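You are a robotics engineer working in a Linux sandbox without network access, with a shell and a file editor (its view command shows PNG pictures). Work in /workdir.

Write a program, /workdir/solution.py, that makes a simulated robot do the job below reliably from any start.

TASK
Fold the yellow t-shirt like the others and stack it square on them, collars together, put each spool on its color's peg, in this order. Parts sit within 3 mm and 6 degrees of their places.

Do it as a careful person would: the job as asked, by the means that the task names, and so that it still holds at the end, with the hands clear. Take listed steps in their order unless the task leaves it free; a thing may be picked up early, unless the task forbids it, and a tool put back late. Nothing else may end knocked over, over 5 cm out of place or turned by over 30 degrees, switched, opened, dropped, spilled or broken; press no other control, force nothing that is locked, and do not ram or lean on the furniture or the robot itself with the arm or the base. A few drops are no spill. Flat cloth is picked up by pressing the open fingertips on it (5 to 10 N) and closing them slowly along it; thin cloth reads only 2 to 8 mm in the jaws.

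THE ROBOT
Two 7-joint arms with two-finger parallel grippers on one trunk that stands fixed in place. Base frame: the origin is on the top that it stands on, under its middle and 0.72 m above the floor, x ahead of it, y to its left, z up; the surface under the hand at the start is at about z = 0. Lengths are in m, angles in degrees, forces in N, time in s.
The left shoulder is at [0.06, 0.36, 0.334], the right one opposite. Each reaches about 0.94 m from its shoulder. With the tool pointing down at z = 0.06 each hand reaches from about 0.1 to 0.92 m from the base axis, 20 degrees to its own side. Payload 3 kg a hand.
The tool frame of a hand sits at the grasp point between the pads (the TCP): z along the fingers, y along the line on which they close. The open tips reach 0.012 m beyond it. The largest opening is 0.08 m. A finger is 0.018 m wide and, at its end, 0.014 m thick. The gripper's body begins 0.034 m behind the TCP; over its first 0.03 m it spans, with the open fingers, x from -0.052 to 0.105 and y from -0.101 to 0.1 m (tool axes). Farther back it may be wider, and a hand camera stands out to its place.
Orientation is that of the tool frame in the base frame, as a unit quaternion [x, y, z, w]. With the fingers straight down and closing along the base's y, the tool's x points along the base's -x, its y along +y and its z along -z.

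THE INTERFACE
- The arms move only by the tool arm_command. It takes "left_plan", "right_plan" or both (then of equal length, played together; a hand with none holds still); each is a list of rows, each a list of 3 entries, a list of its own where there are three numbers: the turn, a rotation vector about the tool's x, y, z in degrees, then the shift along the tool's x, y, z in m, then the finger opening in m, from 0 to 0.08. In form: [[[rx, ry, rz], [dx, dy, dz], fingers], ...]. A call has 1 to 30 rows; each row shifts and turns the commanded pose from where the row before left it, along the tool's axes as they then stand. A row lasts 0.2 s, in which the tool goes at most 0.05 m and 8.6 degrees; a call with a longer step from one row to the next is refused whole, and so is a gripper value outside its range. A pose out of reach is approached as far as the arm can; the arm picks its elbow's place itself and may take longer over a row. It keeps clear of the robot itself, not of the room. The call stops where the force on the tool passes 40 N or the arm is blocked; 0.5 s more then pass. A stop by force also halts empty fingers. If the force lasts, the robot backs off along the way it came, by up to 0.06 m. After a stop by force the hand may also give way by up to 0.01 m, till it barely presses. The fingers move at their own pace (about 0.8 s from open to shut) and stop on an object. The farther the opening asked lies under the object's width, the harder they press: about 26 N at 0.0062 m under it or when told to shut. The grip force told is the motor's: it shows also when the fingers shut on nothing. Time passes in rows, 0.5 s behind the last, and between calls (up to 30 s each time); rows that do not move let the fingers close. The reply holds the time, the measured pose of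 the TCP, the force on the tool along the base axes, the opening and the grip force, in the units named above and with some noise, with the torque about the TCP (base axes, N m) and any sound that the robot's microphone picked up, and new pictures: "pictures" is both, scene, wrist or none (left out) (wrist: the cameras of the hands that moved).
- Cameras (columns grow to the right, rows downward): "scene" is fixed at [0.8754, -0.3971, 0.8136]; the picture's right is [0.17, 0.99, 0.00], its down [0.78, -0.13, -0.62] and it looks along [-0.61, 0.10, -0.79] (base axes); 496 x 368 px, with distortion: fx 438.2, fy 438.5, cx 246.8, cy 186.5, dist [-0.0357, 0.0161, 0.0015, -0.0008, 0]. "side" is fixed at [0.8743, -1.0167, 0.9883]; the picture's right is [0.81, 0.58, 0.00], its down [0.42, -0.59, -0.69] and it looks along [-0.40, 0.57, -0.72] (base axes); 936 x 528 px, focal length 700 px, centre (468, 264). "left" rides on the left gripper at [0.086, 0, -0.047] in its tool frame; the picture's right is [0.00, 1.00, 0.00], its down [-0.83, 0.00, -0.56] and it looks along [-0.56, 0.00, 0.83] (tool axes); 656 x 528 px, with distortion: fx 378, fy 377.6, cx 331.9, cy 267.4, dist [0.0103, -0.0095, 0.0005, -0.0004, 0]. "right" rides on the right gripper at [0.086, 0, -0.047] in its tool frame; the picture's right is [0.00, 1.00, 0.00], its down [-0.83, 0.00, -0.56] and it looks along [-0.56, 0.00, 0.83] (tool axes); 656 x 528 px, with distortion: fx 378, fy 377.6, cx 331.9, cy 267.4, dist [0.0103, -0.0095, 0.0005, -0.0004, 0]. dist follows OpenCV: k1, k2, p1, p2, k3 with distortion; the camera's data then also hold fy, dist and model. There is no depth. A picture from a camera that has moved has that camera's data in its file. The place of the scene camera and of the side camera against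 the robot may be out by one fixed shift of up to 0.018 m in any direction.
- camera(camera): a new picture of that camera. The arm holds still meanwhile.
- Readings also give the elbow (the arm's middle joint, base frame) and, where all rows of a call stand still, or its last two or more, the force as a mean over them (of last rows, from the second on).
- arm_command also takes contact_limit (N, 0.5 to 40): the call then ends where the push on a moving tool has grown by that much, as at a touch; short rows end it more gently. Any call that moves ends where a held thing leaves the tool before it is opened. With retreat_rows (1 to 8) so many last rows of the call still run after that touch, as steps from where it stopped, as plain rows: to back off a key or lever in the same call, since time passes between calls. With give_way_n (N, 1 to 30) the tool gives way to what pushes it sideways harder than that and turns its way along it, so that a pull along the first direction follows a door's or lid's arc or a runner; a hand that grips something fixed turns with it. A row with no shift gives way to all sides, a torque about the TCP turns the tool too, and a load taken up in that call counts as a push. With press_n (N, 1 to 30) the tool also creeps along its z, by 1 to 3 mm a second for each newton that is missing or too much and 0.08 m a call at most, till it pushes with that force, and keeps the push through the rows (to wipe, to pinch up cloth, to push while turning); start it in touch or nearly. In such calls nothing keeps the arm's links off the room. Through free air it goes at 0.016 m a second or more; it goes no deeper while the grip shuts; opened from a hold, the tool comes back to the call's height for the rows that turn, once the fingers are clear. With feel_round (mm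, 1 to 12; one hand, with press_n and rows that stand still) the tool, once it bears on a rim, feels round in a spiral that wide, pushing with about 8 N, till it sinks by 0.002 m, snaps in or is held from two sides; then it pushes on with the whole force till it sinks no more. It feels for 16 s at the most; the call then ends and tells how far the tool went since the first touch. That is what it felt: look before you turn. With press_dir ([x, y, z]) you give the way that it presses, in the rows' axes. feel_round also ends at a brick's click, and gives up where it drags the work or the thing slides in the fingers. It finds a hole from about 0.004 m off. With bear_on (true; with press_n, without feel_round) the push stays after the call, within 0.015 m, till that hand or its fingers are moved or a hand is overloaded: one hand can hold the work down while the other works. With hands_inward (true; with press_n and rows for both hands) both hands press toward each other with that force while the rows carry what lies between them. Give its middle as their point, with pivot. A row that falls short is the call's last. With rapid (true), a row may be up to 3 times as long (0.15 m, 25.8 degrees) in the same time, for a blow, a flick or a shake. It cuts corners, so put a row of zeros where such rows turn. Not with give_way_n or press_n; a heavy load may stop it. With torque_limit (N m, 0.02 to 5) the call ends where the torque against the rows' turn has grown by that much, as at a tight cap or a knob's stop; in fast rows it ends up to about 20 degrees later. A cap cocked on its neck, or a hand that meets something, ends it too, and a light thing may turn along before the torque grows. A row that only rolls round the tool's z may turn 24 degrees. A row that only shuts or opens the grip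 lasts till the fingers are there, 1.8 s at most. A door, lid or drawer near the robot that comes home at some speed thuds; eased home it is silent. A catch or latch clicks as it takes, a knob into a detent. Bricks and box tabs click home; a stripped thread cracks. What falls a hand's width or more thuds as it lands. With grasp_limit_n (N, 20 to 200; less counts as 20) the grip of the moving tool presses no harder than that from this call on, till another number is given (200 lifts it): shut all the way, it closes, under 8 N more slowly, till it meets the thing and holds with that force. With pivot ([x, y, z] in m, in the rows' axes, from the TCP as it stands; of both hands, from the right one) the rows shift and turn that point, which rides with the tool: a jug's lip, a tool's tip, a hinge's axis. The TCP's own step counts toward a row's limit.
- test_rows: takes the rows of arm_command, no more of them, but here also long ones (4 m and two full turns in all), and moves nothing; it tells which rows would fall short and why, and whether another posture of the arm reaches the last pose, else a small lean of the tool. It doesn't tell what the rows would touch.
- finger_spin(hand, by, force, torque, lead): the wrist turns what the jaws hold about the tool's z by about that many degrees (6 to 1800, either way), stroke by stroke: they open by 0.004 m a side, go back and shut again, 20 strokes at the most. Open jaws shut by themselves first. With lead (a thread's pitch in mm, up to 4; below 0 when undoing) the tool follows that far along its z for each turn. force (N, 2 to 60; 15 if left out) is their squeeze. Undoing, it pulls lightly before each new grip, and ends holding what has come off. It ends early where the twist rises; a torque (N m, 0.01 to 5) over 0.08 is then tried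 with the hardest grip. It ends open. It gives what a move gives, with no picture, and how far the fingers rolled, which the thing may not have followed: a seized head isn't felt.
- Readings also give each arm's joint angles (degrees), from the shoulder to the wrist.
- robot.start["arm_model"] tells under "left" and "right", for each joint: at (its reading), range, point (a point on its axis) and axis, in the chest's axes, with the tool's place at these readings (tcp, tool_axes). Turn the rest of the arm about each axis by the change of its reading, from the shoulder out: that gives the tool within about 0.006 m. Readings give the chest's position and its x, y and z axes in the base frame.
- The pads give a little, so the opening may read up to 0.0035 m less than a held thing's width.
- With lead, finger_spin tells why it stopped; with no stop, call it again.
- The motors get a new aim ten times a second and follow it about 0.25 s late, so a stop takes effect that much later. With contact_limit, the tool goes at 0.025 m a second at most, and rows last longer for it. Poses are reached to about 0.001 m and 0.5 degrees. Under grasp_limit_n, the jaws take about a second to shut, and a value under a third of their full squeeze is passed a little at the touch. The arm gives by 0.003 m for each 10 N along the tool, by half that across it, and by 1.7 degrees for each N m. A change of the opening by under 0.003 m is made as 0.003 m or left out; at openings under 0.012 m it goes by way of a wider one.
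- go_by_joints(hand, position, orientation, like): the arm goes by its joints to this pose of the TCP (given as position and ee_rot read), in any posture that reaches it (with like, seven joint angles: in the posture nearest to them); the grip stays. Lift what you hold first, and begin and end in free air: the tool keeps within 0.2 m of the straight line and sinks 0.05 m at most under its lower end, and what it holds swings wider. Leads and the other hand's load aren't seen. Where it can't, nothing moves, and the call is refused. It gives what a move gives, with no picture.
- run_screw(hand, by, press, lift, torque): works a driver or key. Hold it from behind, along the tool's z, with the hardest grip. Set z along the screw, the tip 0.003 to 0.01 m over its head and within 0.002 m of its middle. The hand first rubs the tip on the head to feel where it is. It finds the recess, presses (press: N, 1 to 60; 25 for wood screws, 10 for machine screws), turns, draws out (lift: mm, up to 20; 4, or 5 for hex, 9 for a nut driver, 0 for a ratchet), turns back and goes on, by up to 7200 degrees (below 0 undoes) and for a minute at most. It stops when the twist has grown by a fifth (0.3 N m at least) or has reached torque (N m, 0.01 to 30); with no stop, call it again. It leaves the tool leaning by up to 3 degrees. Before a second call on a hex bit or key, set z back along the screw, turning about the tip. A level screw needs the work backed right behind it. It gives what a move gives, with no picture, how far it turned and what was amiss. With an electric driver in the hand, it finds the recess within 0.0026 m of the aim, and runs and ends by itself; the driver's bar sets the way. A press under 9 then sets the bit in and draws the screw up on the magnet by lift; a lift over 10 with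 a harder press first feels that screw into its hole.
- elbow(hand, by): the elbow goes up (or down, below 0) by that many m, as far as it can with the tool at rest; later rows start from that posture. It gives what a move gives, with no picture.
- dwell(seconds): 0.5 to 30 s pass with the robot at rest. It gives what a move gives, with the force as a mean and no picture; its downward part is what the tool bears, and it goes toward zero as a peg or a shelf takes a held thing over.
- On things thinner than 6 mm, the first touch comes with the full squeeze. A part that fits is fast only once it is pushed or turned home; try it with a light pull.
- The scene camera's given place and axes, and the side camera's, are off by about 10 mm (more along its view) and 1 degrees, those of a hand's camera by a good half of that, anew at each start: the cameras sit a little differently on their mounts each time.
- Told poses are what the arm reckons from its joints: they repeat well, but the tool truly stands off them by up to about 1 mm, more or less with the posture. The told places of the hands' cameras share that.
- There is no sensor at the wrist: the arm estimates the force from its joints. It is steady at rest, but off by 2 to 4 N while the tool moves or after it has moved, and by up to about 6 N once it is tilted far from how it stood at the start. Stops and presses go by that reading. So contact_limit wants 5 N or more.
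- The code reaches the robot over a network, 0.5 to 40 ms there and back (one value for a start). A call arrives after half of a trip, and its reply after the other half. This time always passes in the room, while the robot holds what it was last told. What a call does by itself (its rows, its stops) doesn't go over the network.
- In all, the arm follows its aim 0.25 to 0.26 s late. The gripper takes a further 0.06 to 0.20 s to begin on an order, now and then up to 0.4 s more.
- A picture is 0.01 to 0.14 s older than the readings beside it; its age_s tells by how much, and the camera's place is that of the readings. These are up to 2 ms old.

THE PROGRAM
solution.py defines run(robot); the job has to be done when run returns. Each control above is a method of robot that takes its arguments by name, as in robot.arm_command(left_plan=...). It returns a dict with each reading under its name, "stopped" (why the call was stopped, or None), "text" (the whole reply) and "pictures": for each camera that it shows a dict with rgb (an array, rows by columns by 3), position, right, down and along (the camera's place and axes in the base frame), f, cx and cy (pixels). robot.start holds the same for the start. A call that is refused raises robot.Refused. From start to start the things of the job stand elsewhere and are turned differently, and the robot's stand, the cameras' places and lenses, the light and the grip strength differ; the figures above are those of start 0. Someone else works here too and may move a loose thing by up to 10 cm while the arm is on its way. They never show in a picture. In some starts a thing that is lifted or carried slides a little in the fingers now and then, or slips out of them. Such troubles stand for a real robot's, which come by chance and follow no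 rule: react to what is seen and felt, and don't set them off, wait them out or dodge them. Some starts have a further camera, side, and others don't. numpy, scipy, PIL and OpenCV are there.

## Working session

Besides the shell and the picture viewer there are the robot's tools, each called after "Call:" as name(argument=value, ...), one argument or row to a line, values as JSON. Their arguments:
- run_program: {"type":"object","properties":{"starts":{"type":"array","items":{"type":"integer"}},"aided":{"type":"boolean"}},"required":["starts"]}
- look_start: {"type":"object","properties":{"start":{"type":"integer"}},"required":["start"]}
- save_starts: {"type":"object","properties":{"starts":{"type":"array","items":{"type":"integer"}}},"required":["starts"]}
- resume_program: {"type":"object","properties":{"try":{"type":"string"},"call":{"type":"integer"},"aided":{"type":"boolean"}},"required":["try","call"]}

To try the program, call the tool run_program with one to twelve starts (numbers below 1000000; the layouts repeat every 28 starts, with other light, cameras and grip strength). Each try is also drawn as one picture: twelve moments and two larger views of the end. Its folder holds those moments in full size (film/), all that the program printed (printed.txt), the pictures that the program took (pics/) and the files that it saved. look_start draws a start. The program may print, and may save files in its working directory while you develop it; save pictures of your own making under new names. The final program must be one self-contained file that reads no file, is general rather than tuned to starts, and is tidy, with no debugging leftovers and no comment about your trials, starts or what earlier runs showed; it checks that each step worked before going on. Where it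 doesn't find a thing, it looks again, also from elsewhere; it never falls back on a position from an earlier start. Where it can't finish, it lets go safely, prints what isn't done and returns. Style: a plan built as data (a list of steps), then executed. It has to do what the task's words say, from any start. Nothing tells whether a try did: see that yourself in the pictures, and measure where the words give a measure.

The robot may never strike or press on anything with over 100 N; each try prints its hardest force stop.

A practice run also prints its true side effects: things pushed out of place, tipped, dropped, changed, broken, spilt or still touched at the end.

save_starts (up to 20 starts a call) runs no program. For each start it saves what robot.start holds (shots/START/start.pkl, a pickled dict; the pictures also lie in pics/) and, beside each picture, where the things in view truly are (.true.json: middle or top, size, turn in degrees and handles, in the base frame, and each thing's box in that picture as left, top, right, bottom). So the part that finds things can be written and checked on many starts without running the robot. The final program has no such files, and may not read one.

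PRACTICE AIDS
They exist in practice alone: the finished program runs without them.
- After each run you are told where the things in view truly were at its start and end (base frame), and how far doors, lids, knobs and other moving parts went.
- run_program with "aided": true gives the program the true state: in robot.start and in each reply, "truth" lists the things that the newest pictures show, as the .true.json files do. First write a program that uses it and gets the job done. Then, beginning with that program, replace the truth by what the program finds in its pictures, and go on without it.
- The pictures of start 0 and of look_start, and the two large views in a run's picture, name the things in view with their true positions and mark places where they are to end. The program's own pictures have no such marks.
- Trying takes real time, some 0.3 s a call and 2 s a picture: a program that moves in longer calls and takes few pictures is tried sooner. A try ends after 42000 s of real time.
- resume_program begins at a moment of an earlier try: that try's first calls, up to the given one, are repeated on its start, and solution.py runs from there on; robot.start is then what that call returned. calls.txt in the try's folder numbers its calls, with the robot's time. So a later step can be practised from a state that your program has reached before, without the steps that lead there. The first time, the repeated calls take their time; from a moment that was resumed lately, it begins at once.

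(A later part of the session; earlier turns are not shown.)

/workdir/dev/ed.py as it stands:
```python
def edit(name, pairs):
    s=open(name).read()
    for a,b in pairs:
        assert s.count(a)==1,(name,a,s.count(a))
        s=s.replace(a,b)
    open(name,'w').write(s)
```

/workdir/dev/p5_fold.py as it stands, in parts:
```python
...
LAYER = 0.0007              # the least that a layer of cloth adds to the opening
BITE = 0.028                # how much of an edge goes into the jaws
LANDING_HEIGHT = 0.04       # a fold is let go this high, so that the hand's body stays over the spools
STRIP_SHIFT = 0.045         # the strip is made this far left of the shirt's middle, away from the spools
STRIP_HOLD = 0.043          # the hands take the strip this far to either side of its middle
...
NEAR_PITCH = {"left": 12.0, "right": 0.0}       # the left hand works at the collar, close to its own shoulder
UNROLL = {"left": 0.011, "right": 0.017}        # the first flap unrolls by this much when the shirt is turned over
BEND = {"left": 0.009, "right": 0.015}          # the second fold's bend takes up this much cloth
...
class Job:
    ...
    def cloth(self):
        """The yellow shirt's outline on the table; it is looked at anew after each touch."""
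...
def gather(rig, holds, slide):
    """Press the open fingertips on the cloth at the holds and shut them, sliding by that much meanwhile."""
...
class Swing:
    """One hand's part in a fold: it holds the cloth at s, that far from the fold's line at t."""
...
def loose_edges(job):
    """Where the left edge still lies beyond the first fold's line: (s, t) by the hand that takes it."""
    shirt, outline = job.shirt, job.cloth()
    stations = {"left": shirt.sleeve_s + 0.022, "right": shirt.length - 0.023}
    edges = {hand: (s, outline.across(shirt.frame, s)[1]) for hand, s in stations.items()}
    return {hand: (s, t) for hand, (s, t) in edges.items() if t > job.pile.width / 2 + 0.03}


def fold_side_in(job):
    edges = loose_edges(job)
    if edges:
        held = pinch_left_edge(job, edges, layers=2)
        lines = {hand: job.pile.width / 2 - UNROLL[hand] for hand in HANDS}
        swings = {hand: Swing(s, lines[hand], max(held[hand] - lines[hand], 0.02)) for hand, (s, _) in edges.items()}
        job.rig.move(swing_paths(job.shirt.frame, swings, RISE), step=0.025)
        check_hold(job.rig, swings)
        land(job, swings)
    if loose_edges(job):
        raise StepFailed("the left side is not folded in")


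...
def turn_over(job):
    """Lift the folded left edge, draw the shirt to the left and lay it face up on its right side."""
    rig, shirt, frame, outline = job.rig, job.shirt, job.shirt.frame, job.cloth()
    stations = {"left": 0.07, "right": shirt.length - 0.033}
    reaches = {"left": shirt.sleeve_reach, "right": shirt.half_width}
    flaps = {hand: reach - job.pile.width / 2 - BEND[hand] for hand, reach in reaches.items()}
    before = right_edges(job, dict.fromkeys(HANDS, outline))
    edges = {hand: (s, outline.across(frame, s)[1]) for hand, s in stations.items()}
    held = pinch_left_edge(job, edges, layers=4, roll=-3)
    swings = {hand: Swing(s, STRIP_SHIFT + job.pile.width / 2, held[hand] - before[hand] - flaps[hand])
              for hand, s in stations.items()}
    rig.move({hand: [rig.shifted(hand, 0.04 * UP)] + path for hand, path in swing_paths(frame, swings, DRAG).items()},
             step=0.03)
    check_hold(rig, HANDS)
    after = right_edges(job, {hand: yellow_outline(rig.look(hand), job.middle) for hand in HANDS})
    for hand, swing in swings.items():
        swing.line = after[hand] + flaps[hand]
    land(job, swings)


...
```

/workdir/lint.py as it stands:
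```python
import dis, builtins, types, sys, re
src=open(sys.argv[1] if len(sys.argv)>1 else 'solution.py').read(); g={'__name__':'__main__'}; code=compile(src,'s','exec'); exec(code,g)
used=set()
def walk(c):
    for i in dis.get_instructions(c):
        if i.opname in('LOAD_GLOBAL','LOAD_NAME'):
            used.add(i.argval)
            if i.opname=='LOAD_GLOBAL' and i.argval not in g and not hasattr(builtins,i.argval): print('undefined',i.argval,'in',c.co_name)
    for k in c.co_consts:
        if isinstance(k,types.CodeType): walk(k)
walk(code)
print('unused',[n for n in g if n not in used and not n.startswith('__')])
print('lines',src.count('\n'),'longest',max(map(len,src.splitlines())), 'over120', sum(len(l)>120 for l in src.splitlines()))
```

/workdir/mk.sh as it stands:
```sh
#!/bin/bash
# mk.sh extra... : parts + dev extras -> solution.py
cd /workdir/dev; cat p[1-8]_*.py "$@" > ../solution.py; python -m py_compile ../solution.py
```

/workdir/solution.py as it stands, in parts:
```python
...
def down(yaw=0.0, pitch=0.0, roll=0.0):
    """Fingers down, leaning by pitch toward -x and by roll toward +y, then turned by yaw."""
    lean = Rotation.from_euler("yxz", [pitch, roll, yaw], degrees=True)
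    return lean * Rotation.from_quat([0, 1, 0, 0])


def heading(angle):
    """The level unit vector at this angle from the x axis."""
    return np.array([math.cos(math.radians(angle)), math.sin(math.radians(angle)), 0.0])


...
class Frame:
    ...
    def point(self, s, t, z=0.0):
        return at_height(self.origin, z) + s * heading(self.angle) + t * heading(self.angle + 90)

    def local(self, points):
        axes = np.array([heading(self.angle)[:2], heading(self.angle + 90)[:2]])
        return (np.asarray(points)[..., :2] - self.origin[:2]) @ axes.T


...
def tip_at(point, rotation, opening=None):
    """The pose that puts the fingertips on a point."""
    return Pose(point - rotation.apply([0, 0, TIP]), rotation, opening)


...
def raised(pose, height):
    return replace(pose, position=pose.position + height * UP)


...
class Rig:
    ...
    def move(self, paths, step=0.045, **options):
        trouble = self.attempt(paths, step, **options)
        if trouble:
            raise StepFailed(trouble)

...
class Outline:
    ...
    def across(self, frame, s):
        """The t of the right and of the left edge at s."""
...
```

```bash
cd /workdir; cat dev/p1_base.py dev/p3_rig.py dev/p8_run.py
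```

```text
"""Fold the yellow t-shirt onto the pile, then put each spool on the peg of its colour.

Lengths are in metres and angles in degrees, in the robot's base frame.
"""
import contextlib
import itertools
import math
from dataclasses import dataclass, field, replace
from typing import Callable

import cv2
import numpy as np
from scipy.ndimage import gaussian_filter1d
from scipy.optimize import least_squares, linear_sum_assignment
from scipy.spatial import KDTree
from scipy.spatial.transform import Rotation

HANDS = ("left", "right")
UP = np.array([0.0, 0.0, 1.0])
FULL_OPENING = 0.08
TIP = 0.012                                     # the fingertips' reach beyond the TCP
LENS_PLACE = np.array([0.086, 0.0, -0.047])     # the hand camera, in the tool frame
LENS_AXIS = np.array([-0.56, 0.0, 0.83])
CLOTH_HEIGHT = 0.004                            # the upper face of cloth that lies on the table


class StepFailed(Exception):
    """A step could not be completed."""


class NotSeen(StepFailed):
    """A picture does not show what was looked for."""


class Blocked(StepFailed):
    """Another attempt would be of no use while things stand as they do."""


def down(yaw=0.0, pitch=0.0, roll=0.0):
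    """Fingers down, leaning by pitch toward -x and by roll toward +y, then turned by yaw."""
    lean = Rotation.from_euler("yxz", [pitch, roll, yaw], degrees=True)
    return lean * Rotation.from_quat([0, 1, 0, 0])


def heading(angle):
    """The level unit vector at this angle from the x axis."""
    return np.array([math.cos(math.radians(angle)), math.sin(math.radians(angle)), 0.0])


def at_height(point, z):
    return np.array([point[0], point[1], z])


def distance(a, b):
    """The level distance between two points."""
    return math.hypot(a[0] - b[0], a[1] - b[1])


@dataclass
class Frame:
    """A level frame: s runs along its heading and t to the left of that."""
    origin: np.ndarray
    angle: float

    def point(self, s, t, z=0.0):
        return at_height(self.origin, z) + s * heading(self.angle) + t * heading(self.angle + 90)

    def local(self, points):
        axes = np.array([heading(self.angle)[:2], heading(self.angle + 90)[:2]])
        return (np.asarray(points)[..., :2] - self.origin[:2]) @ axes.T


@dataclass
class Pose:
    """A hand's TCP, orientation and opening; None stands for 'as it is'."""
    position: np.ndarray = None
    rotation: Rotation = None
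    opening: float = None

    def completed(self, other):
        return replace(other, **{name: value for name, value in vars(self).items() if value is not None})


# ---------------------------------------------------------------- motion

def tip_at(point, rotation, opening=None):
    """The pose that puts the fingertips on a point."""
    return Pose(point - rotation.apply([0, 0, TIP]), rotation, opening)


def fingertips(pose):
    return pose.position + pose.rotation.apply([0, 0, TIP])


def raised(pose, height):
    return replace(pose, position=pose.position + height * UP)


def lifted(pose, z):
    """The pose raised to that height, and by 0.04 at least."""
    return raised(pose, max(z - pose.position[2], 0.04))


def aimed_at(point, away, rotation):
    """The pose from which the hand camera looks straight at a point from that far away."""
    return Pose(point - rotation.apply(LENS_PLACE + away * LENS_AXIS), rotation, FULL_OPENING)


def overlooking(point, height, yaw=0.0):
    """The pose that holds the hand camera that high over a point, with the fingers out of the way."""
    rotation = down(yaw, 25)
    return Pose(at_height(point, height) - rotation.apply(LENS_PLACE), rotation, FULL_OPENING)


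class Rig:
    """The two arms with their cameras. A path is a list of poses; the hands' paths are played in step."""

    ROWS_PER_CALL = 30

    def __init__(self, robot):
        self.robot, self.reply = robot, robot.start
        self.asked = dict.fromkeys(HANDS, FULL_OPENING)
        self.mounts = {hand: np.zeros(6) for hand in HANDS}

    def pose(self, hand):
        return Pose(np.array(self.reply[hand + "_position"]), Rotation.from_quat(self.reply[hand + "_ee_rot"]),
                    self.reply[hand + "_finger_gap"])

    def shifted(self, hand, shift, opening=None):
        return Pose(self.pose(hand).position + shift, opening=opening)

    def rows(self, paths, step, turn):
        """The rows of each hand, with at most that step and turn in a row."""
        now = {hand: replace(self.pose(hand), opening=self.asked[hand]) for hand in paths}
        plans = {hand: [] for hand in paths}
        for poses in itertools.zip_longest(*paths.values(), fillvalue=Pose()):
            goals = {hand: pose.completed(now[hand]) for hand, pose in zip(paths, poses)}
            shifts = {hand: goals[hand].position - now[hand].position for hand in paths}
            turns = {hand: (now[hand].rotation.inv() * goals[hand].rotation).as_rotvec(degrees=True) for hand in paths}
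            count = max(1, *(math.ceil(max(np.linalg.norm(shifts[hand]) / step, np.linalg.norm(turns[hand]) / turn))
                             for hand in paths))
            for hand, index in itertools.product(paths, range(count)):
                facing = now[hand].rotation * Rotation.from_rotvec(turns[hand] * index / count, degrees=True)
                opening = np.interp(index + 1, [0, count], [now[hand].opening, goals[hand].opening])
                plans[hand].append([(turns[hand] / count).tolist(), facing.inv().apply(shifts[hand] / count).tolist(),
                                    float(np.clip(opening, 0, FULL_OPENING))])
            now = goals
        return plans

    def attempt(self, paths, step=0.045, **options):
        """Follow the paths; returns why the arms ended early, or None."""
        plans = self.rows(paths, step, turn=8.0)
        for first in range(0, max(map(len, plans.values())), self.ROWS_PER_CALL):
            part = {hand: rows[first:first + self.ROWS_PER_CALL] for hand, rows in plans.items()}
            self.reply = self.robot.arm_command(**{hand + "_plan": rows for hand, rows in part.items()}, **options)
            self.asked.update({hand: rows[-1][2] for hand, rows in part.items()})
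            if self.reply["stopped"]:
                return self.reply["stopped"]
            if "out of reach" in self.reply["text"]:
                return "a pose is out of reach"
        return None

    def move(self, paths, step=0.045, **options):
        trouble = self.attempt(paths, step, **options)
        if trouble:
            raise StepFailed(trouble)

    def unwind(self, hand, pose):
        """Go to a pose by the joints if the arm can, in the posture nearest to the one that it began in."""
        with contextlib.suppress(self.robot.Refused):
            self.reply = self.robot.go_by_joints(hand=hand, position=pose.position.tolist(),
                                                 orientation=pose.rotation.as_quat().tolist(),
                                                 like=list(self.robot.start[hand + "_joint angles"]))

    def can_follow(self, paths):
        plans = self.rows(paths, step=0.3, turn=45.0)
        reply = self.robot.test_rows(**{hand + "_plan": rows for hand, rows in plans.items()})
        return "fall short" not in reply["text"]

    def look(self, hand):
        self.reply = self.robot.dwell(seconds=0.5)
        return View(self.robot.camera(camera=hand)["pictures"][hand], self.pose(hand), self.mounts[hand])

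    def search(self, hand, poses, find):
        """Look from one pose after another till find makes something of the view."""
        for pose in poses:
            self.attempt({hand: [pose]})
            try:
                return find(self.look(hand))
            except NotSeen as error:
                missing = error
        raise missing


def lookouts(point, height):
    """Poses to look at a point from: straight over it first, then from higher up and from round about."""
    shifts = [(0, 0, 0), (0.03, 0, 0.08), (0.04, 0.1, 0.08), (0.04, -0.1, 0.08), (0.12, 0, 0.05)]
    return [overlooking(point + shift, height + shift[2]) for shift in np.array(shifts)]


# ---------------------------------------------------------------- the plan

@dataclass
class Step:
    """One step of the plan. Its action checks its own result; after a failure, recover makes ready to try again."""
    name: str
    action: Callable
    recover: Callable
    attempts: int = 2
    arguments: tuple = ()


LOOKING = [
    Step("find the yellow shirt", locate_shirt, rest_hands),
    Step("calibrate the right camera", learn_mount, rest_hands, arguments=("right",)),
    Step("find the pegs", measure_pegs, rest_hands),
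    Step("calibrate the left camera", learn_mount, rest_hands, arguments=("left",)),
    Step("measure the pile", measure_pile, rest_hands),
    Step("measure the shirt", measure_shirt, rest_hands),
]
FOLDING = [
    Step("fold the shirt's left side in", fold_side_in, lay_cloth_down, attempts=4),
    Step("fold the shirt's right side in", fold_other_side_in, lay_cloth_down),
    Step("measure the pile again", measure_pile, rest_hands),
    Step("lay the shirt folded on the pile", stack, lay_cloth_down, attempts=3),
    Step("have the shirt square on the pile", check_stack, rest_hands, attempts=1),
]
LEAVING = [Step("take the hands away", rest_hands, rest_hands)]


def spool_steps(job):
    return [Step(f"put the {peg.name(palest(job.pegs))} spool on its peg", put_on_peg, put_spool_away,
                 attempts=6, arguments=(peg,)) for peg in job.pegs]


def perform(job, step):
    """Try a step till it works; returns whether it did."""
    troubles = (StepFailed, job.rig.robot.Refused)
    for attempt in range(1, step.attempts + 1):
        try:
            step.action(job, *step.arguments)
            return True
        except troubles as trouble:
            blocked = isinstance(trouble, Blocked)
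            print(f"{step.name}, attempt {attempt}: {trouble}")
        try:
            step.recover(job)
        except troubles as trouble:
            print(f"{step.name}, recovery: {trouble}")
        if blocked:
            break
    return False


def execute(job, steps):
    """Perform steps that build on each other; returns those that are left undone."""
    return list(itertools.dropwhile(lambda step: perform(job, step), steps))


def run(robot):
    job = Job(Rig(robot))
    undone = execute(job, LOOKING + FOLDING)
    postponed = [step for step in spool_steps(job) if not perform(job, step)]
    undone += [step for step in postponed + LEAVING if not perform(job, step)]
    for step in undone:
        print("Not done:", step.name)
    if not job.pegs:
        print("Not done: put the spools on their pegs")
```

View /workdir/runs/033_start125/film.png

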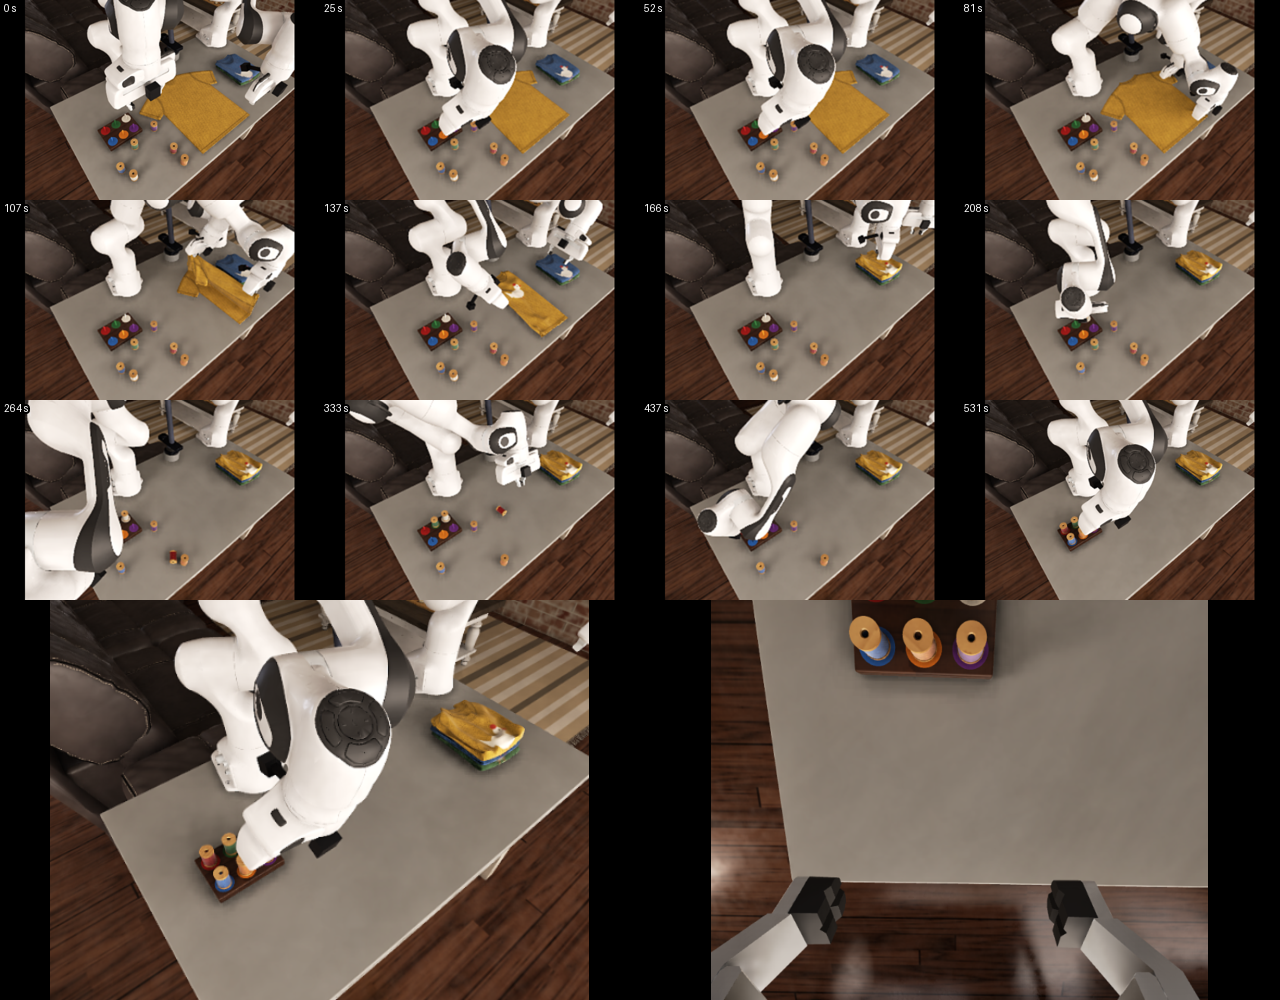

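```bash
cd /workdir; ls runs/033_start125/film; tail -5 runs/033_start125/calls.txt; grep -n "def pinch" -A3 dev/p5_fold.py | head -20
```

```text
00_0s.png
01_25s.png
02_52s.png
03_81s.png
04_107s.png
05_137s.png
06_166s.png
07_208s.png
08_264s.png
09_333s.png
10_437s.png
11_531s.png
325 525.0 s arm_command
326 528.4 s go_by_joints
327 529.6 s arm_command
328 530.4 s go_by_joints
329 531.1 s arm_command
116:def pinch(job, holds, layers, slide, aside):
117-    """Pinch the cloth up at the holds. A hand that gets too few layers tries again, moved aside by its shift."""
118-    rig, job.outline = job.rig, None
119-    rig.move({hand: [raised(hold, 0.07)] for hand, hold in holds.items()})
--
131:def pinch_left_edge(job, edges, layers, roll=0):
132-    """Pinch the shirt's left edge at each hand's (s, t); returns the t at which each hand then holds it."""
133-    frame, opening, holds = job.shirt.frame, 0.042, {}
134-    for hand, (s, t) in edges.items():
```

```bash
cd /workdir/dev; mkdir -p old/r034; cp p[1-8]_*.py old/r034/; python - <<'EOF'
from ed import edit
edit('p5_fold.py', [
('''BITE = 0.028                # how much of an edge goes into the jaws
''','''BITE = 0.028                # how much of an edge goes into the jaws
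SLEEVE_BITE = 0.038         # both layers of a sleeve must be held, or it opens like a tube when it is laid over
'''),
('''UNROLL = {"left": 0.011, "right": 0.017} ''','''UNROLL = {"left": 0.008, "right": 0.017} '''),
('''    rig, job.outline = job.rig, None
    rig.move({hand: [raised(hold, 0.07)] for hand, hold in holds.items()})
    gather(rig, holds, slide)
''','''    rig, job.outline = job.rig, None
    gather(rig, holds, slide)
'''),
('''def pinch_left_edge(job, edges, layers, roll=0):
    """Pinch the shirt's left edge at each hand's (s, t); returns the t at which each hand then holds it."""
    frame, opening, holds = job.shirt.frame, 0.042, {}
    for hand, (s, t) in edges.items():
        off_pile = np.abs(job.pile.frame.local(frame.point(s, t))) - [job.pile.length / 2, job.pile.width / 2]
        outer_finger = t + min(opening - BITE, np.linalg.norm(np.maximum(off_pile, 0)) - 0.032)
        holds[hand] = tip_at(frame.point(s, outer_finger - opening / 2, 0.007),
                             down(frame.angle, NEAR_PITCH[hand], roll), opening)
    inward = -heading(frame.angle + 90)
''','''@dataclass
class Nip:
    """How a hand takes the shirt's left edge at (s, t): with that much of it in the jaws, and at that pitch."""
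    s: float
    t: float
    bite: float
    pitch: float = 0.0


def pinch_left_edge(job, nips, layers, roll=0):
    """Pinch the shirt's left edge; returns the t at which each hand then holds it."""
    frame, opening, holds, approaches = job.shirt.frame, 0.042, {}, {}
    for hand, nip in nips.items():
        off_pile = np.abs(job.pile.frame.local(frame.point(nip.s, nip.t))) - [job.pile.length / 2, job.pile.width / 2]
        outer_finger = nip.t + min(opening - nip.bite, np.linalg.norm(np.maximum(off_pile, 0)) - 0.032)
        holds[hand] = tip_at(frame.point(nip.s, outer_finger - opening / 2, 0.007),
                             down(frame.angle, nip.pitch, roll), opening)
        stages = [(0.07, NEAR_PITCH[hand]), (0.025, (NEAR_PITCH[hand] + nip.pitch) / 2)]
        approaches[hand] = [replace(raised(holds[hand], height), rotation=down(frame.angle, pitch, roll))
                            for height, pitch in stages]
    job.rig.move(approaches)
    inward = -heading(frame.angle + 90)
'''),
('''    """Where the left edge still lies beyond the first fold's line: (s, t) by the hand that takes it."""
    shirt, outline = job.shirt, job.cloth()
    stations = {"left": shirt.sleeve_s + 0.022, "right": shirt.length - 0.023}
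    edges = {hand: (s, outline.across(shirt.frame, s)[1]) for hand, s in stations.items()}
    return {hand: (s, t) for hand, (s, t) in edges.items() if t > job.pile.width / 2 + 0.03}
''','''    """Where the left edge still lies beyond the first fold's line, by the hand that takes it there."""
    shirt, outline = job.shirt, job.cloth()
    stations = {"left": (shirt.sleeve_s + 0.022, SLEEVE_BITE), "right": (shirt.length - 0.023, BITE)}
    nips = {hand: Nip(s, outline.across(shirt.frame, s)[1], bite) for hand, (s, bite) in stations.items()}
    return {hand: nip for hand, nip in nips.items() if nip.t > job.pile.width / 2 + 0.03}
'''),
('''    edges = loose_edges(job)
    if edges:
        held = pinch_left_edge(job, edges, layers=2)
''','''    nips = loose_edges(job)
    if nips:
        held = pinch_left_edge(job, nips, layers=2)
'''),
('''        swings = {hand: Swing(s, lines[hand], max(held[hand] - lines[hand], 0.02)) for hand, (s, _) in edges.items()}
''','''        swings = {hand: Swing(nip.s, lines[hand], max(held[hand] - lines[hand], 0.02)) for hand, nip in nips.items()}
'''),
('''    edges = {hand: (s, outline.across(frame, s)[1]) for hand, s in stations.items()}
    held = pinch_left_edge(job, edges, layers=4, roll=-3)
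''','''    nips = {hand: Nip(s, outline.across(frame, s)[1], BITE, NEAR_PITCH[hand]) for hand, s in stations.items()}
    held = pinch_left_edge(job, nips, layers=4, roll=-3)
'''),
])
EOF
cd ..; cat dev/dbg2.py; ./mk.sh; python lint.py; wc solution.py
```

```text
import pickle
_look, _attempt, _n, _perform, _survey = Rig.look, Rig.attempt, [0], perform, survey
def _log(*a):
    with open("log.txt", "a") as f: print(*a, file=f)
def look(self, hand):
    v = _look(self, hand)
    pickle.dump(dict(pic=v.picture, hand=(v.hand.position, v.hand.rotation.as_quat(), v.hand.opening), mount=self.mounts[hand], clock=self.reply["clock"], truth=self.reply.get("truth")), open("v%03d%s.pkl" % (_n[0], hand[0]), "wb"))
    _n[0] += 1
    return v
def attempt(self, paths, step=0.045, **options):
    why = _attempt(self, paths, step, **options)
    _log("t=%.1f v%d %s %s | " % (self.reply["clock"], _n[0], options, why and why[:90]) + " ".join("%s %s F=%s gap=%.4f g=%.0f q=%s" % (h[0], self.pose(h).position.round(4), np.round(self.reply[h + "_ft_force"], 1), self.pose(h).opening, self.reply[h + "_grip_force"], ",".join("%.0f" % q for q in self.reply[h + "_joint angles"])) for h in paths))
    if why and "changed by as much" not in why: _log(self.reply["text"])
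    return why
def perform(job, step):
    _log("#STEP", step.name); ok = _perform(job, step)
    if "pile" in step.name: _log("#PILE", job.pile)
    return ok
def survey(job):
    _survey(job); _log("#SURVEY", [(p.name(palest(job.pegs)), s.middle.round(3).tolist(), s.angle) for p, s in job.spools.items()], sum(not p.filled for p in job.pegs))
Rig.look, Rig.attempt = look, attempt
_can = Rig.can_follow
def can_follow(self, paths):
    ok = _can(self, paths)
    if len(paths) == 2: _log("#CAN", ok)
    return ok
Rig.can_follow = can_follow
unused ['run']
lines 1377 longest 120 over120 0
 1377  7880 65216 solution.py
```

```bash
cd /workdir; cat dev/p2_camera.py dev/p4_cloth.py
```

```text
# ---------------------------------------------------------------- pictures

class View:
    """One picture of a hand camera, with its geometry corrected for the camera's true mount."""

    def __init__(self, picture, hand, mount):
        self.picture, self.hand, self.rgb = picture, hand, picture["rgb"]
        told = Rotation.from_matrix(np.column_stack([picture[k] for k in ("right", "down", "along")]))
        self.position = np.asarray(picture["position"]) + told.apply(mount[:3])
        self.axes = (told * Rotation.from_rotvec(mount[3:])).as_matrix()
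        self.matrix = np.array([[picture["f"], 0, picture["cx"]],
                                [0, picture.get("fy", picture["f"]), picture["cy"]], [0, 0, 1.0]])
        self.dist = np.asarray(picture.get("dist", np.zeros(5)), float)

    def remounted(self, mount):
        return View(self.picture, self.hand, mount)

    def project(self, points):
        """The pixels of points; those behind the camera or far out of its view land outside the picture."""
        local = (np.asarray(points, float) - self.position) @ self.axes
        depth = np.maximum(local[..., 2], 1e-4)
        x, y = np.clip(local[..., 0] / depth, -1.3, 1.3), np.clip(local[..., 1] / depth, -1.3, 1.3)
        k1, k2, p1, p2, k3 = self.dist
        r2 = x * x + y * y
        radial = 1 + r2 * (k1 + r2 * (k2 + r2 * k3))
        u = x * radial + 2 * p1 * x * y + p2 * (r2 + 2 * x * x)
        v = y * radial + p1 * (r2 + 2 * y * y) + 2 * p2 * x * y
        return np.stack([u, v], -1) * np.diag(self.matrix)[:2] + self.matrix[:2, 2]

    def rays(self, pixels):
        flat = cv2.undistortPoints(np.asarray(pixels, float).reshape(-1, 1, 2), self.matrix, self.dist)[:, 0]
        return np.column_stack([flat, np.ones(len(flat))]) @ self.axes.T

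    def ground(self, pixels, z):
        """Where the pixels' rays meet the level plane at height z."""
        rays = self.rays(pixels)
        return self.position + rays * ((z - self.position[2]) / rays[:, 2:])

    def clear(self):
        """The pixels that the fingers do not hide."""
        mask = np.full(self.rgb.shape[:2], 255, np.uint8)
        for side in (-1, 1):
            inner = self.hand.opening / 2 - 0.002
            corners = [(x, side * (inner + y), z) for x in (-0.011, 0.011)
                       for y, z in ((0, 0.013), (0.018, 0.013), (0, -0.012), (0.008, -0.035), (0.04, -0.035))]
            pixels = self.project(self.hand.position + self.hand.rotation.apply(corners))
            cv2.fillConvexPoly(mask, cv2.convexHull(pixels.astype(np.int32)), 0)
        return cv2.erode(mask, np.ones((13, 13), np.uint8))

    def sample(self, points):
        """The colours at a grid of points, and which of the points are in sight."""
        pixels = self.project(points).astype(np.float32)
        return (cv2.remap(self.rgb, pixels, None, cv2.INTER_LINEAR),
                cv2.remap(self.clear(), pixels, None, cv2.INTER_LINEAR) == 255)


class Plan:
    """A view redrawn from above on the level plane at height z: rows run along x and columns along y."""

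    def __init__(self, view, centre, size, z, cell=0.001):
        self.cell, self.z = cell, z
        self.corner = np.asarray(centre[:2], float) - np.asarray(size) / 2
        rows, columns = np.mgrid[:round(size[0] / cell), :round(size[1] / cell)]
        self.rgb, self.seen = view.sample(self.points(np.stack([columns, rows], -1)))
        self.hsv = cv2.cvtColor(cv2.GaussianBlur(self.rgb, (0, 0), 0.8), cv2.COLOR_RGB2HSV)

    def points(self, cells):
        """The places of cells, each given as column and row."""
        xy = self.corner + np.asarray(cells, float)[..., ::-1] * self.cell
        return np.concatenate([xy, np.full(xy.shape[:-1] + (1,), self.z)], -1)

    def cells(self, points):
        return ((np.asarray(points)[..., :2] - self.corner) / self.cell)[..., ::-1]

    def index(self, point):
        """The row and column of a point."""
        return tuple(self.cells(point).round().astype(int)[::-1])


def disc(radius):
    return cv2.getStructuringElement(cv2.MORPH_ELLIPSE, (2 * radius + 1, 2 * radius + 1))


def contours_of(mask):
    found = cv2.findContours(mask.astype(np.uint8), cv2.RETR_EXTERNAL, cv2.CHAIN_APPROX_NONE)[0]
    return sorted(found, key=cv2.contourArea, reverse=True)


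def filled(contour, shape):
    return cv2.drawContours(np.zeros(shape[:2], np.uint8), [contour], -1, 1, -1) > 0


def is_yellow(hsv):
    return (hsv[..., 0] >= 14) & (hsv[..., 0] <= 33) & (hsv[..., 1] > 125) & (hsv[..., 2] > 55)


def weave(plan):
    """The fine texture of a plan, free of shading."""
    grey = cv2.cvtColor(plan.rgb, cv2.COLOR_RGB2GRAY).astype(np.float32)
    return cv2.GaussianBlur(grey, (0, 0), 1.0) / (cv2.GaussianBlur(grey, (0, 0), 6) + 1) - 1


def match_weave(first, second, centre, z, search):
    """Pairs of pixels, one in each view, that show the same spot of the yellow cloth."""
    plans = [Plan(view, centre, (0.5, 0.5), z) for view in (first, second)]
    half = 16
    usable = cv2.erode((plans[0].seen & plans[1].seen & is_yellow(plans[0].hsv)).astype(np.uint8),
                       np.ones((2 * half + 1,) * 2, np.uint8))
    a, b = map(weave, plans)
    margin, pairs = half + search, []
    for row, column in itertools.product(range(margin, 500 - margin, 20), repeat=2):
        if not usable[row, column]:
            continue
        score = cv2.matchTemplate(b[row - margin:row + margin + 1, column - margin:column + margin + 1],
                                  a[row - half:row + half + 1, column - half:column + half + 1],
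                                  cv2.TM_CCOEFF_NORMED)
        _, best, _, (j, i) = cv2.minMaxLoc(score)
        if best > 0.5 and 0 < i < 2 * search and 0 < j < 2 * search:
            peak = [(p - n) / (2 * (p + n - 2 * best) - 1e-9)
                    for p, n in ((score[i, j - 1], score[i, j + 1]), (score[i - 1, j], score[i + 1, j]))]
            pairs.append([(column, row), (column + j - search + peak[0], row + i - search + peak[1])])
    spots = plans[0].points(np.reshape(pairs, (-1, 2, 2)))
    return first.project(spots[:, 0]), second.project(spots[:, 1])


def fit_mount(views, centre, z):
    """The camera's shift and turn on its mount that make its views of flat cloth agree, and their misfit."""
    mount, misfit = np.zeros(6), math.inf
    for search in (32, 5):
        now = [view.remounted(mount) for view in views]
        matches = [(i, j, *match_weave(now[i], now[j], centre, z, search))
                   for i, j in itertools.combinations(range(len(views)), 2)]
        matches = [match for match in matches if len(match[2]) >= 8]
        if len(matches) < len(views):
            return mount, math.inf

        def gaps(guess):
            trial = [view.remounted(guess) for view in views]
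            apart = [(trial[i].ground(p, z) - trial[j].ground(q, z))[:, :2].ravel() for i, j, p, q in matches]
            return np.concatenate(apart + [guess * 0.02])

        fit = least_squares(gaps, mount, loss="soft_l1", f_scale=0.0005, x_scale=0.01)
        mount, misfit = fit.x, np.median(np.abs(fit.fun))
    return mount, misfit


# ---------------------------------------------------------------- finding the shirts

class Outline:
    """The outline of the largest patch of a mask on a plan."""

    def __init__(self, plan, mask):
        patches = contours_of(cv2.morphologyEx((mask & plan.seen).astype(np.uint8), cv2.MORPH_OPEN, disc(2)))
        if not patches or cv2.contourArea(patches[0]) * plan.cell ** 2 < 0.004:
            raise NotSeen("no garment is in view")
        self.plan, self.mask = plan, filled(patches[0], mask.shape)
        self.area = self.mask.sum() * plan.cell ** 2
        self.edge = plan.points(patches[0][:, 0])
        self.centre = plan.points(np.argwhere(self.mask).mean(axis=0)[::-1])
        in_sight = cv2.erode(plan.seen.astype(np.uint8), disc(3), borderValue=0)
        self.cut = (in_sight[patches[0][:, 0, 1], patches[0][:, 0, 0]] == 0).sum() > 25

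    def whole(self):
        if self.cut:
            raise NotSeen("a garment is partly out of view")
        return self

    def mirror_frame(self, angles):
        """The frame on the outline's centre whose heading is its best axis of symmetry."""
        tree = KDTree(self.edge[:, :2])

        def lopsidedness(angle):
            frame = Frame(self.centre, angle)
            s, t = frame.local(self.edge[::3]).T
            return np.minimum(tree.query(frame.point(s[:, None], -t[:, None])[:, :2])[0], 0.01).mean()

        return Frame(self.centre, min(angles, key=lopsidedness))

    def bounds(self, frame):
        """The least and the greatest s and t."""
        local = frame.local(self.edge)
        return local.min(axis=0), local.max(axis=0)

    def across(self, frame, s):
        """The t of the right and of the left edge at s."""
        local = frame.local(self.edge)
        t = local[np.abs(local[:, 0] - s) < 0.002, 1]
        if len(t) < 2:
            raise NotSeen("a garment is shorter than expected")
        return t.min(), t.max()


def yellow_outline(view, centre, z=CLOTH_HEIGHT, size=(0.7, 0.8)):
    plan = Plan(view, centre, size, z)
    return Outline(plan, is_yellow(plan.hsv))


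@dataclass
class Shirt:
    """The shirt as it lay spread out; s runs from the collar to the hem."""
    frame: Frame
    length: float
    half_width: float
    sleeve_s: float
    sleeve_reach: float


def find_shirt(view, centre):
    outline = yellow_outline(view, centre).whole()
    frame = outline.mirror_frame(np.arange(-45, 45, 0.25))
    (collar, right), (hem, left) = outline.bounds(frame)
    frame = Frame(frame.point(collar, (left + right) / 2), frame.angle)
    local = frame.local(outline.edge)
    shirt = Shirt(frame, hem - collar, np.ptp(outline.across(frame, 0.85 * (hem - collar))) / 2,
                  local[local[:, 1].argmax(), 0], (left - right) / 2)
    if shirt.sleeve_s > shirt.length / 2 or shirt.sleeve_reach < 1.2 * shirt.half_width:
        raise NotSeen("no shirt lies spread out with its collar toward the robot")
    return shirt


@dataclass
class Pile:
    """The top shirt of the pile; s runs from its middle away from the collar."""
    frame: Frame
    length: float
    width: float
    height: float


def pile_outline(view, centre, z):
    """The outline of the patch of one colour, other than yellow, that is shaped like a folded shirt."""
    plan = Plan(view, centre, (0.6, 0.6), z)
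    coloured = plan.seen & (plan.hsv[..., 1] > 75) & (plan.hsv[..., 2] > 20) & ~is_yellow(plan.hsv)
    hue = plan.hsv[..., 0].astype(int)
    for band in np.argsort(-np.bincount(hue[coloured] // 10, minlength=18))[:4]:
        mask = coloured & (np.abs((hue - 10 * band + 85) % 180 - 90) < 16)
        patches = contours_of(cv2.morphologyEx(mask.astype(np.uint8), cv2.MORPH_OPEN, disc(2)))
        if patches:
            hull = cv2.convexHull(patches[0])
            narrow, long = sorted(np.array(cv2.minAreaRect(hull)[1]) * plan.cell)
            if 0.12 < narrow and long < 0.34 and cv2.contourArea(hull) * plan.cell ** 2 > 0.85 * narrow * long:
                outline = Outline(plan, filled(hull, mask.shape))
                if not outline.cut:
                    return outline
    raise NotSeen("no pile is in view")


def level_of(first, second, centre):
    """The height at which two views of the cloth round a point agree best."""
    def agreement(z):
        a, b = (weave(Plan(view, centre, (0.14, 0.14), z)) for view in (first, second))
        return np.corrcoef(a.ravel(), b.ravel())[0, 1]

    return max(np.arange(0.01, 0.12, 0.002), key=agreement)


def find_pile(view, centre, height):
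    outline = pile_outline(view, centre, height)
    frame = outline.mirror_frame(np.arange(-90, 90, 0.5))
    low, high = outline.bounds(frame)
    frame = Frame(frame.point(*(low + high) / 2), frame.angle)
    s, t = frame.local(outline.plan.points(np.argwhere(outline.mask)[:, ::-1])).T
    brightness = outline.plan.hsv[..., 2][outline.mask]
    if brightness[s < -0.05].mean() > brightness[s > 0.05].mean():     # the collar makes its end the darker one
        frame.angle += 180
    return Pile(frame, *(high - low), height)
```

```bash
cd /workdir; cat dev/p6_parts.py
```

```text
# ---------------------------------------------------------------- finding spools and pegs

SPOOL_RADIUS, SPOOL_HEIGHT = 0.0155, 0.044
DISC_RADIUS, BOARD_HEIGHT, PEG_HEIGHT = 0.021, 0.021, 0.057     # each peg stands on a disc of its colour
BOARD_MARGIN = 0.028                                            # from the outer pegs to the board's edge
WOOD_TINT = np.array([0.25, -0.45])                             # of a spool's flanges, against white
SPOKES = np.array([heading(angle) for angle in range(0, 360, 4)])


def ring(centre, radii):
    return centre + SPOKES[:, None] * np.reshape(radii, (-1, 1))


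def fit_circle(view, centre, radius):
    """The centre of the level circle of about that radius near a point, and the share of its rim that shows."""
    for slack in (0.004, 0.0015):
        radii = np.arange(radius - slack, radius + slack, 0.0001)
        rgb, seen = view.sample(ring(centre, radii))
        contrast = np.linalg.norm(gaussian_filter1d(rgb.astype(float), 3, axis=1, order=1), axis=2)
        usable = seen.all(axis=1) & (contrast.max(axis=1) > 0.8)
        if usable.sum() < 20:
            return centre, 0.0
        rim = SPOKES[usable, :2] * radii[contrast.argmax(axis=1)][usable, None]
        limits = np.array([0.01, 0.01, 0.0008])         # of the shift, and of the growth that blur gives a bright disc
        fit = least_squares(lambda change: np.linalg.norm(rim - change[:2], axis=1) - radius - change[2], np.zeros(3),
                            bounds=(-limits, limits), loss="cauchy", f_scale=slack / 6, x_scale=0.001)
        centre = centre + at_height(fit.x, 0)
    return centre, (np.abs(fit.fun) < 0.0006).sum() / len(SPOKES)


def peaks(plan, score, least, apart):
    """The places where the score is over least and the best within apart."""
    best = cv2.dilate(score, disc(round(apart / plan.cell)))
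    found = []
    for point in plan.points(np.argwhere((score == best) & (score > least))[:, ::-1]):
        if all(distance(point, other) > apart for other in found):
            found.append(point)
    return found


def local_mean(values, region):
    return cv2.filter2D(values.astype(np.float32), -1, (region / region.sum()).astype(np.float32))


def ring_mean(plan, values, inner, outer):
    reach = math.ceil(outer / plan.cell)
    radii = np.hypot(*np.mgrid[-reach:reach + 1, -reach:reach + 1]) * plan.cell
    return local_mean(values, (radii >= inner) & (radii <= outer))


def is_wood(hsv):
    return (hsv[..., 0] >= 7) & (hsv[..., 0] <= 27) & (hsv[..., 1] > 55) & (hsv[..., 2] > 70)


def spool_tops(view, centre, floor, size=(0.6, 1.0)):
    """The tops of the spools that stand at that height: light wooden discs with a dark hole."""
    plan = Plan(view, centre, size, floor + SPOOL_HEIGHT)
    bright = plan.hsv[..., 2]
    hole = 1 - ring_mean(plan, bright, 0, 0.002) / (ring_mean(plan, bright, 0.007, 0.012) + 1)
    wooden = ring_mean(plan, is_wood(plan.hsv) & plan.seen, 0.007, 0.012)
    tops = []
    for point in peaks(plan, hole * (wooden > 0.8) * plan.seen, 0.3, 0.015):
        top, share = fit_circle(view, point, SPOOL_RADIUS)
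        sharp = hole[plan.index(point)] > 0.9 - np.linalg.norm(point - view.position)     # distance blurs the hole
        if sharp and share > 0.45 and distance(top, point) < 0.0025:
            tops.append(top)
    return tops


def seen_at(view, points, z):
    """Where the lines of sight to points cross the level plane at height z."""
    return points + (view.position - points) * ((z - points[..., 2:]) / (view.position[2] - points[..., 2:]))


def tint(colour):
    """A colour's leaning to red and to blue, whatever its brightness."""
    levels = np.log(np.asarray(colour, np.float32) + 4)
    return levels[..., [0, 2]] - levels[..., [1]]


@dataclass(eq=False)
class Spool:
    """A loose spool; if it lies on its side, angle is the heading of its axis."""
    middle: np.ndarray
    angle: float = None

    @property
    def top(self):
        return self.middle + (SPOOL_HEIGHT / 2 if self.angle is None else SPOOL_RADIUS) * UP

    def thread(self, view, spools):
        """The colours of its thread, where no spool's top hides it."""
        if self.angle is None:
            toward = at_height(view.position - self.middle, 0)
            facing = SPOKES[SPOKES @ toward > 0.75 * np.linalg.norm(toward)]
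            points = self.middle + 0.9 * SPOOL_RADIUS * facing[:, None] + np.linspace(-0.013, 0.011, 25)[:, None] * UP
        else:
            s, t = np.mgrid[-10:11, -5:6][..., None] * 0.001
            points = Frame(self.middle, self.angle).point(s, t, self.top[2] - 0.003)
        rgb, seen = view.sample(points)
        for top, depth in itertools.product([spool.top for spool in spools if spool.angle is None], (0, 0.006)):
            off_top = (seen_at(view, points, top[2] - depth) - top)[..., :2]
            seen &= np.linalg.norm(off_top, axis=-1) > SPOOL_RADIUS + 0.0005
        return rgb[seen]


def lying_spools(view, centre, floor, size, white, standing):
    """The spools that lie on their side at that height: two wooden flanges with no wood between or beside them."""
    plan = Plan(view, centre, size, floor + 1.4 * SPOOL_RADIUS, cell=0.0015)
    wood = np.clip((0.36 - np.linalg.norm(tint(plan.rgb) - tint(white) - WOOD_TINT, axis=2)) / 0.15, 0, 1)
    wood = (wood * np.clip(plan.hsv[..., 2] / white.max() * 7 - 2.2, 0, 1) * plan.seen).astype(np.float32)
    for top in standing:
        ends = plan.cells(seen_at(view, np.array([top, top - SPOOL_HEIGHT * UP]), plan.z))
        cv2.line(wood, *ends.round().astype(int).tolist(), 0, round(2.4 * SPOOL_RADIUS / plan.cell))
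    grid, angles, scores = np.moveaxis(np.mgrid[-20:21, -20:21], 0, -1) * plan.cell, range(-90, 90, 6), []
    for angle in angles:
        s, t = np.moveaxis(Frame(np.zeros(2), angle).local(grid), -1, 0)
        flanges = [(np.abs(s - end) < 0.0018) & (np.abs(t) < 0.0145) for end in (-0.02, 0.02)]
        bare = (np.abs(s) < 0.014) & (np.abs(t) < 0.02) | (np.abs(s) < 0.022) & (np.abs(np.abs(t) - 0.02) < 0.002)
        scores.append(np.minimum(*(local_mean(wood, flange) for flange in flanges)) - 1.5 * local_mean(wood, bare))
    best = np.argmax(scores, axis=0)
    return [Spool(at_height(point, floor + SPOOL_RADIUS), angles[best[plan.index(point)]])
            for point in peaks(plan, np.max(scores, axis=0), 0.35, 0.028)]


@dataclass(eq=False)
class Peg:
    foot: np.ndarray
    colour: np.ndarray
    filled: bool = False

    def name(self, white):
        hue, saturation, _ = cv2.cvtColor(np.float32([[self.colour / white]]), cv2.COLOR_RGB2HSV)[0, 0]
        hues = {"red": 0, "orange": 30, "yellow": 56, "green": 130, "blue": 216, "purple": 280}
        return "white" if saturation < 0.2 else min(hues, key=lambda name: abs((hue - hues[name] + 180) % 360 - 180))


def find_pegs(view, centre):
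    """The pegs' feet and colours: bright discs on a dark board."""
    plan = Plan(view, centre, (0.6, 0.6), BOARD_HEIGHT)
    bright = plan.hsv[..., 2]
    step = 1 - ring_mean(plan, bright, DISC_RADIUS + 0.001, DISC_RADIUS + 0.004) / (
        ring_mean(plan, bright, DISC_RADIUS - 0.004, DISC_RADIUS - 0.001) + 1)
    fits = [fit_circle(view, point, DISC_RADIUS) for point in peaks(plan, step * plan.seen, 0.2, DISC_RADIUS)]
    return [Peg(foot, np.median(view.sample(ring(foot, [0.012, 0.015, 0.018]))[0], axis=(0, 1)))
            for foot, share in fits if share > 0.6]


def palest(pegs):
    return min((peg.colour for peg in pegs), key=lambda colour: np.linalg.norm(tint(colour)))


def match_colours(threads, pegs):
    """The index of the thread that belongs to each empty peg; thread is paler than paint, the more so seen aslant."""
    white, empty = tint(palest(pegs)), [peg for peg in pegs if not peg.filled]
    strengths = np.linspace(0.3, 1.0, 15)[:, None]
    unlike = np.array([[np.linalg.norm(tint(thread) - white - strengths * (tint(peg.colour) - white), axis=1).min()
                        for thread in threads] for peg in empty]).reshape(len(empty), len(threads))
    pairs = zip(*linear_sum_assignment(unlike ** 2))
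    return {empty[row]: column for row, column in pairs if unlike[row, column] < 0.45}
```

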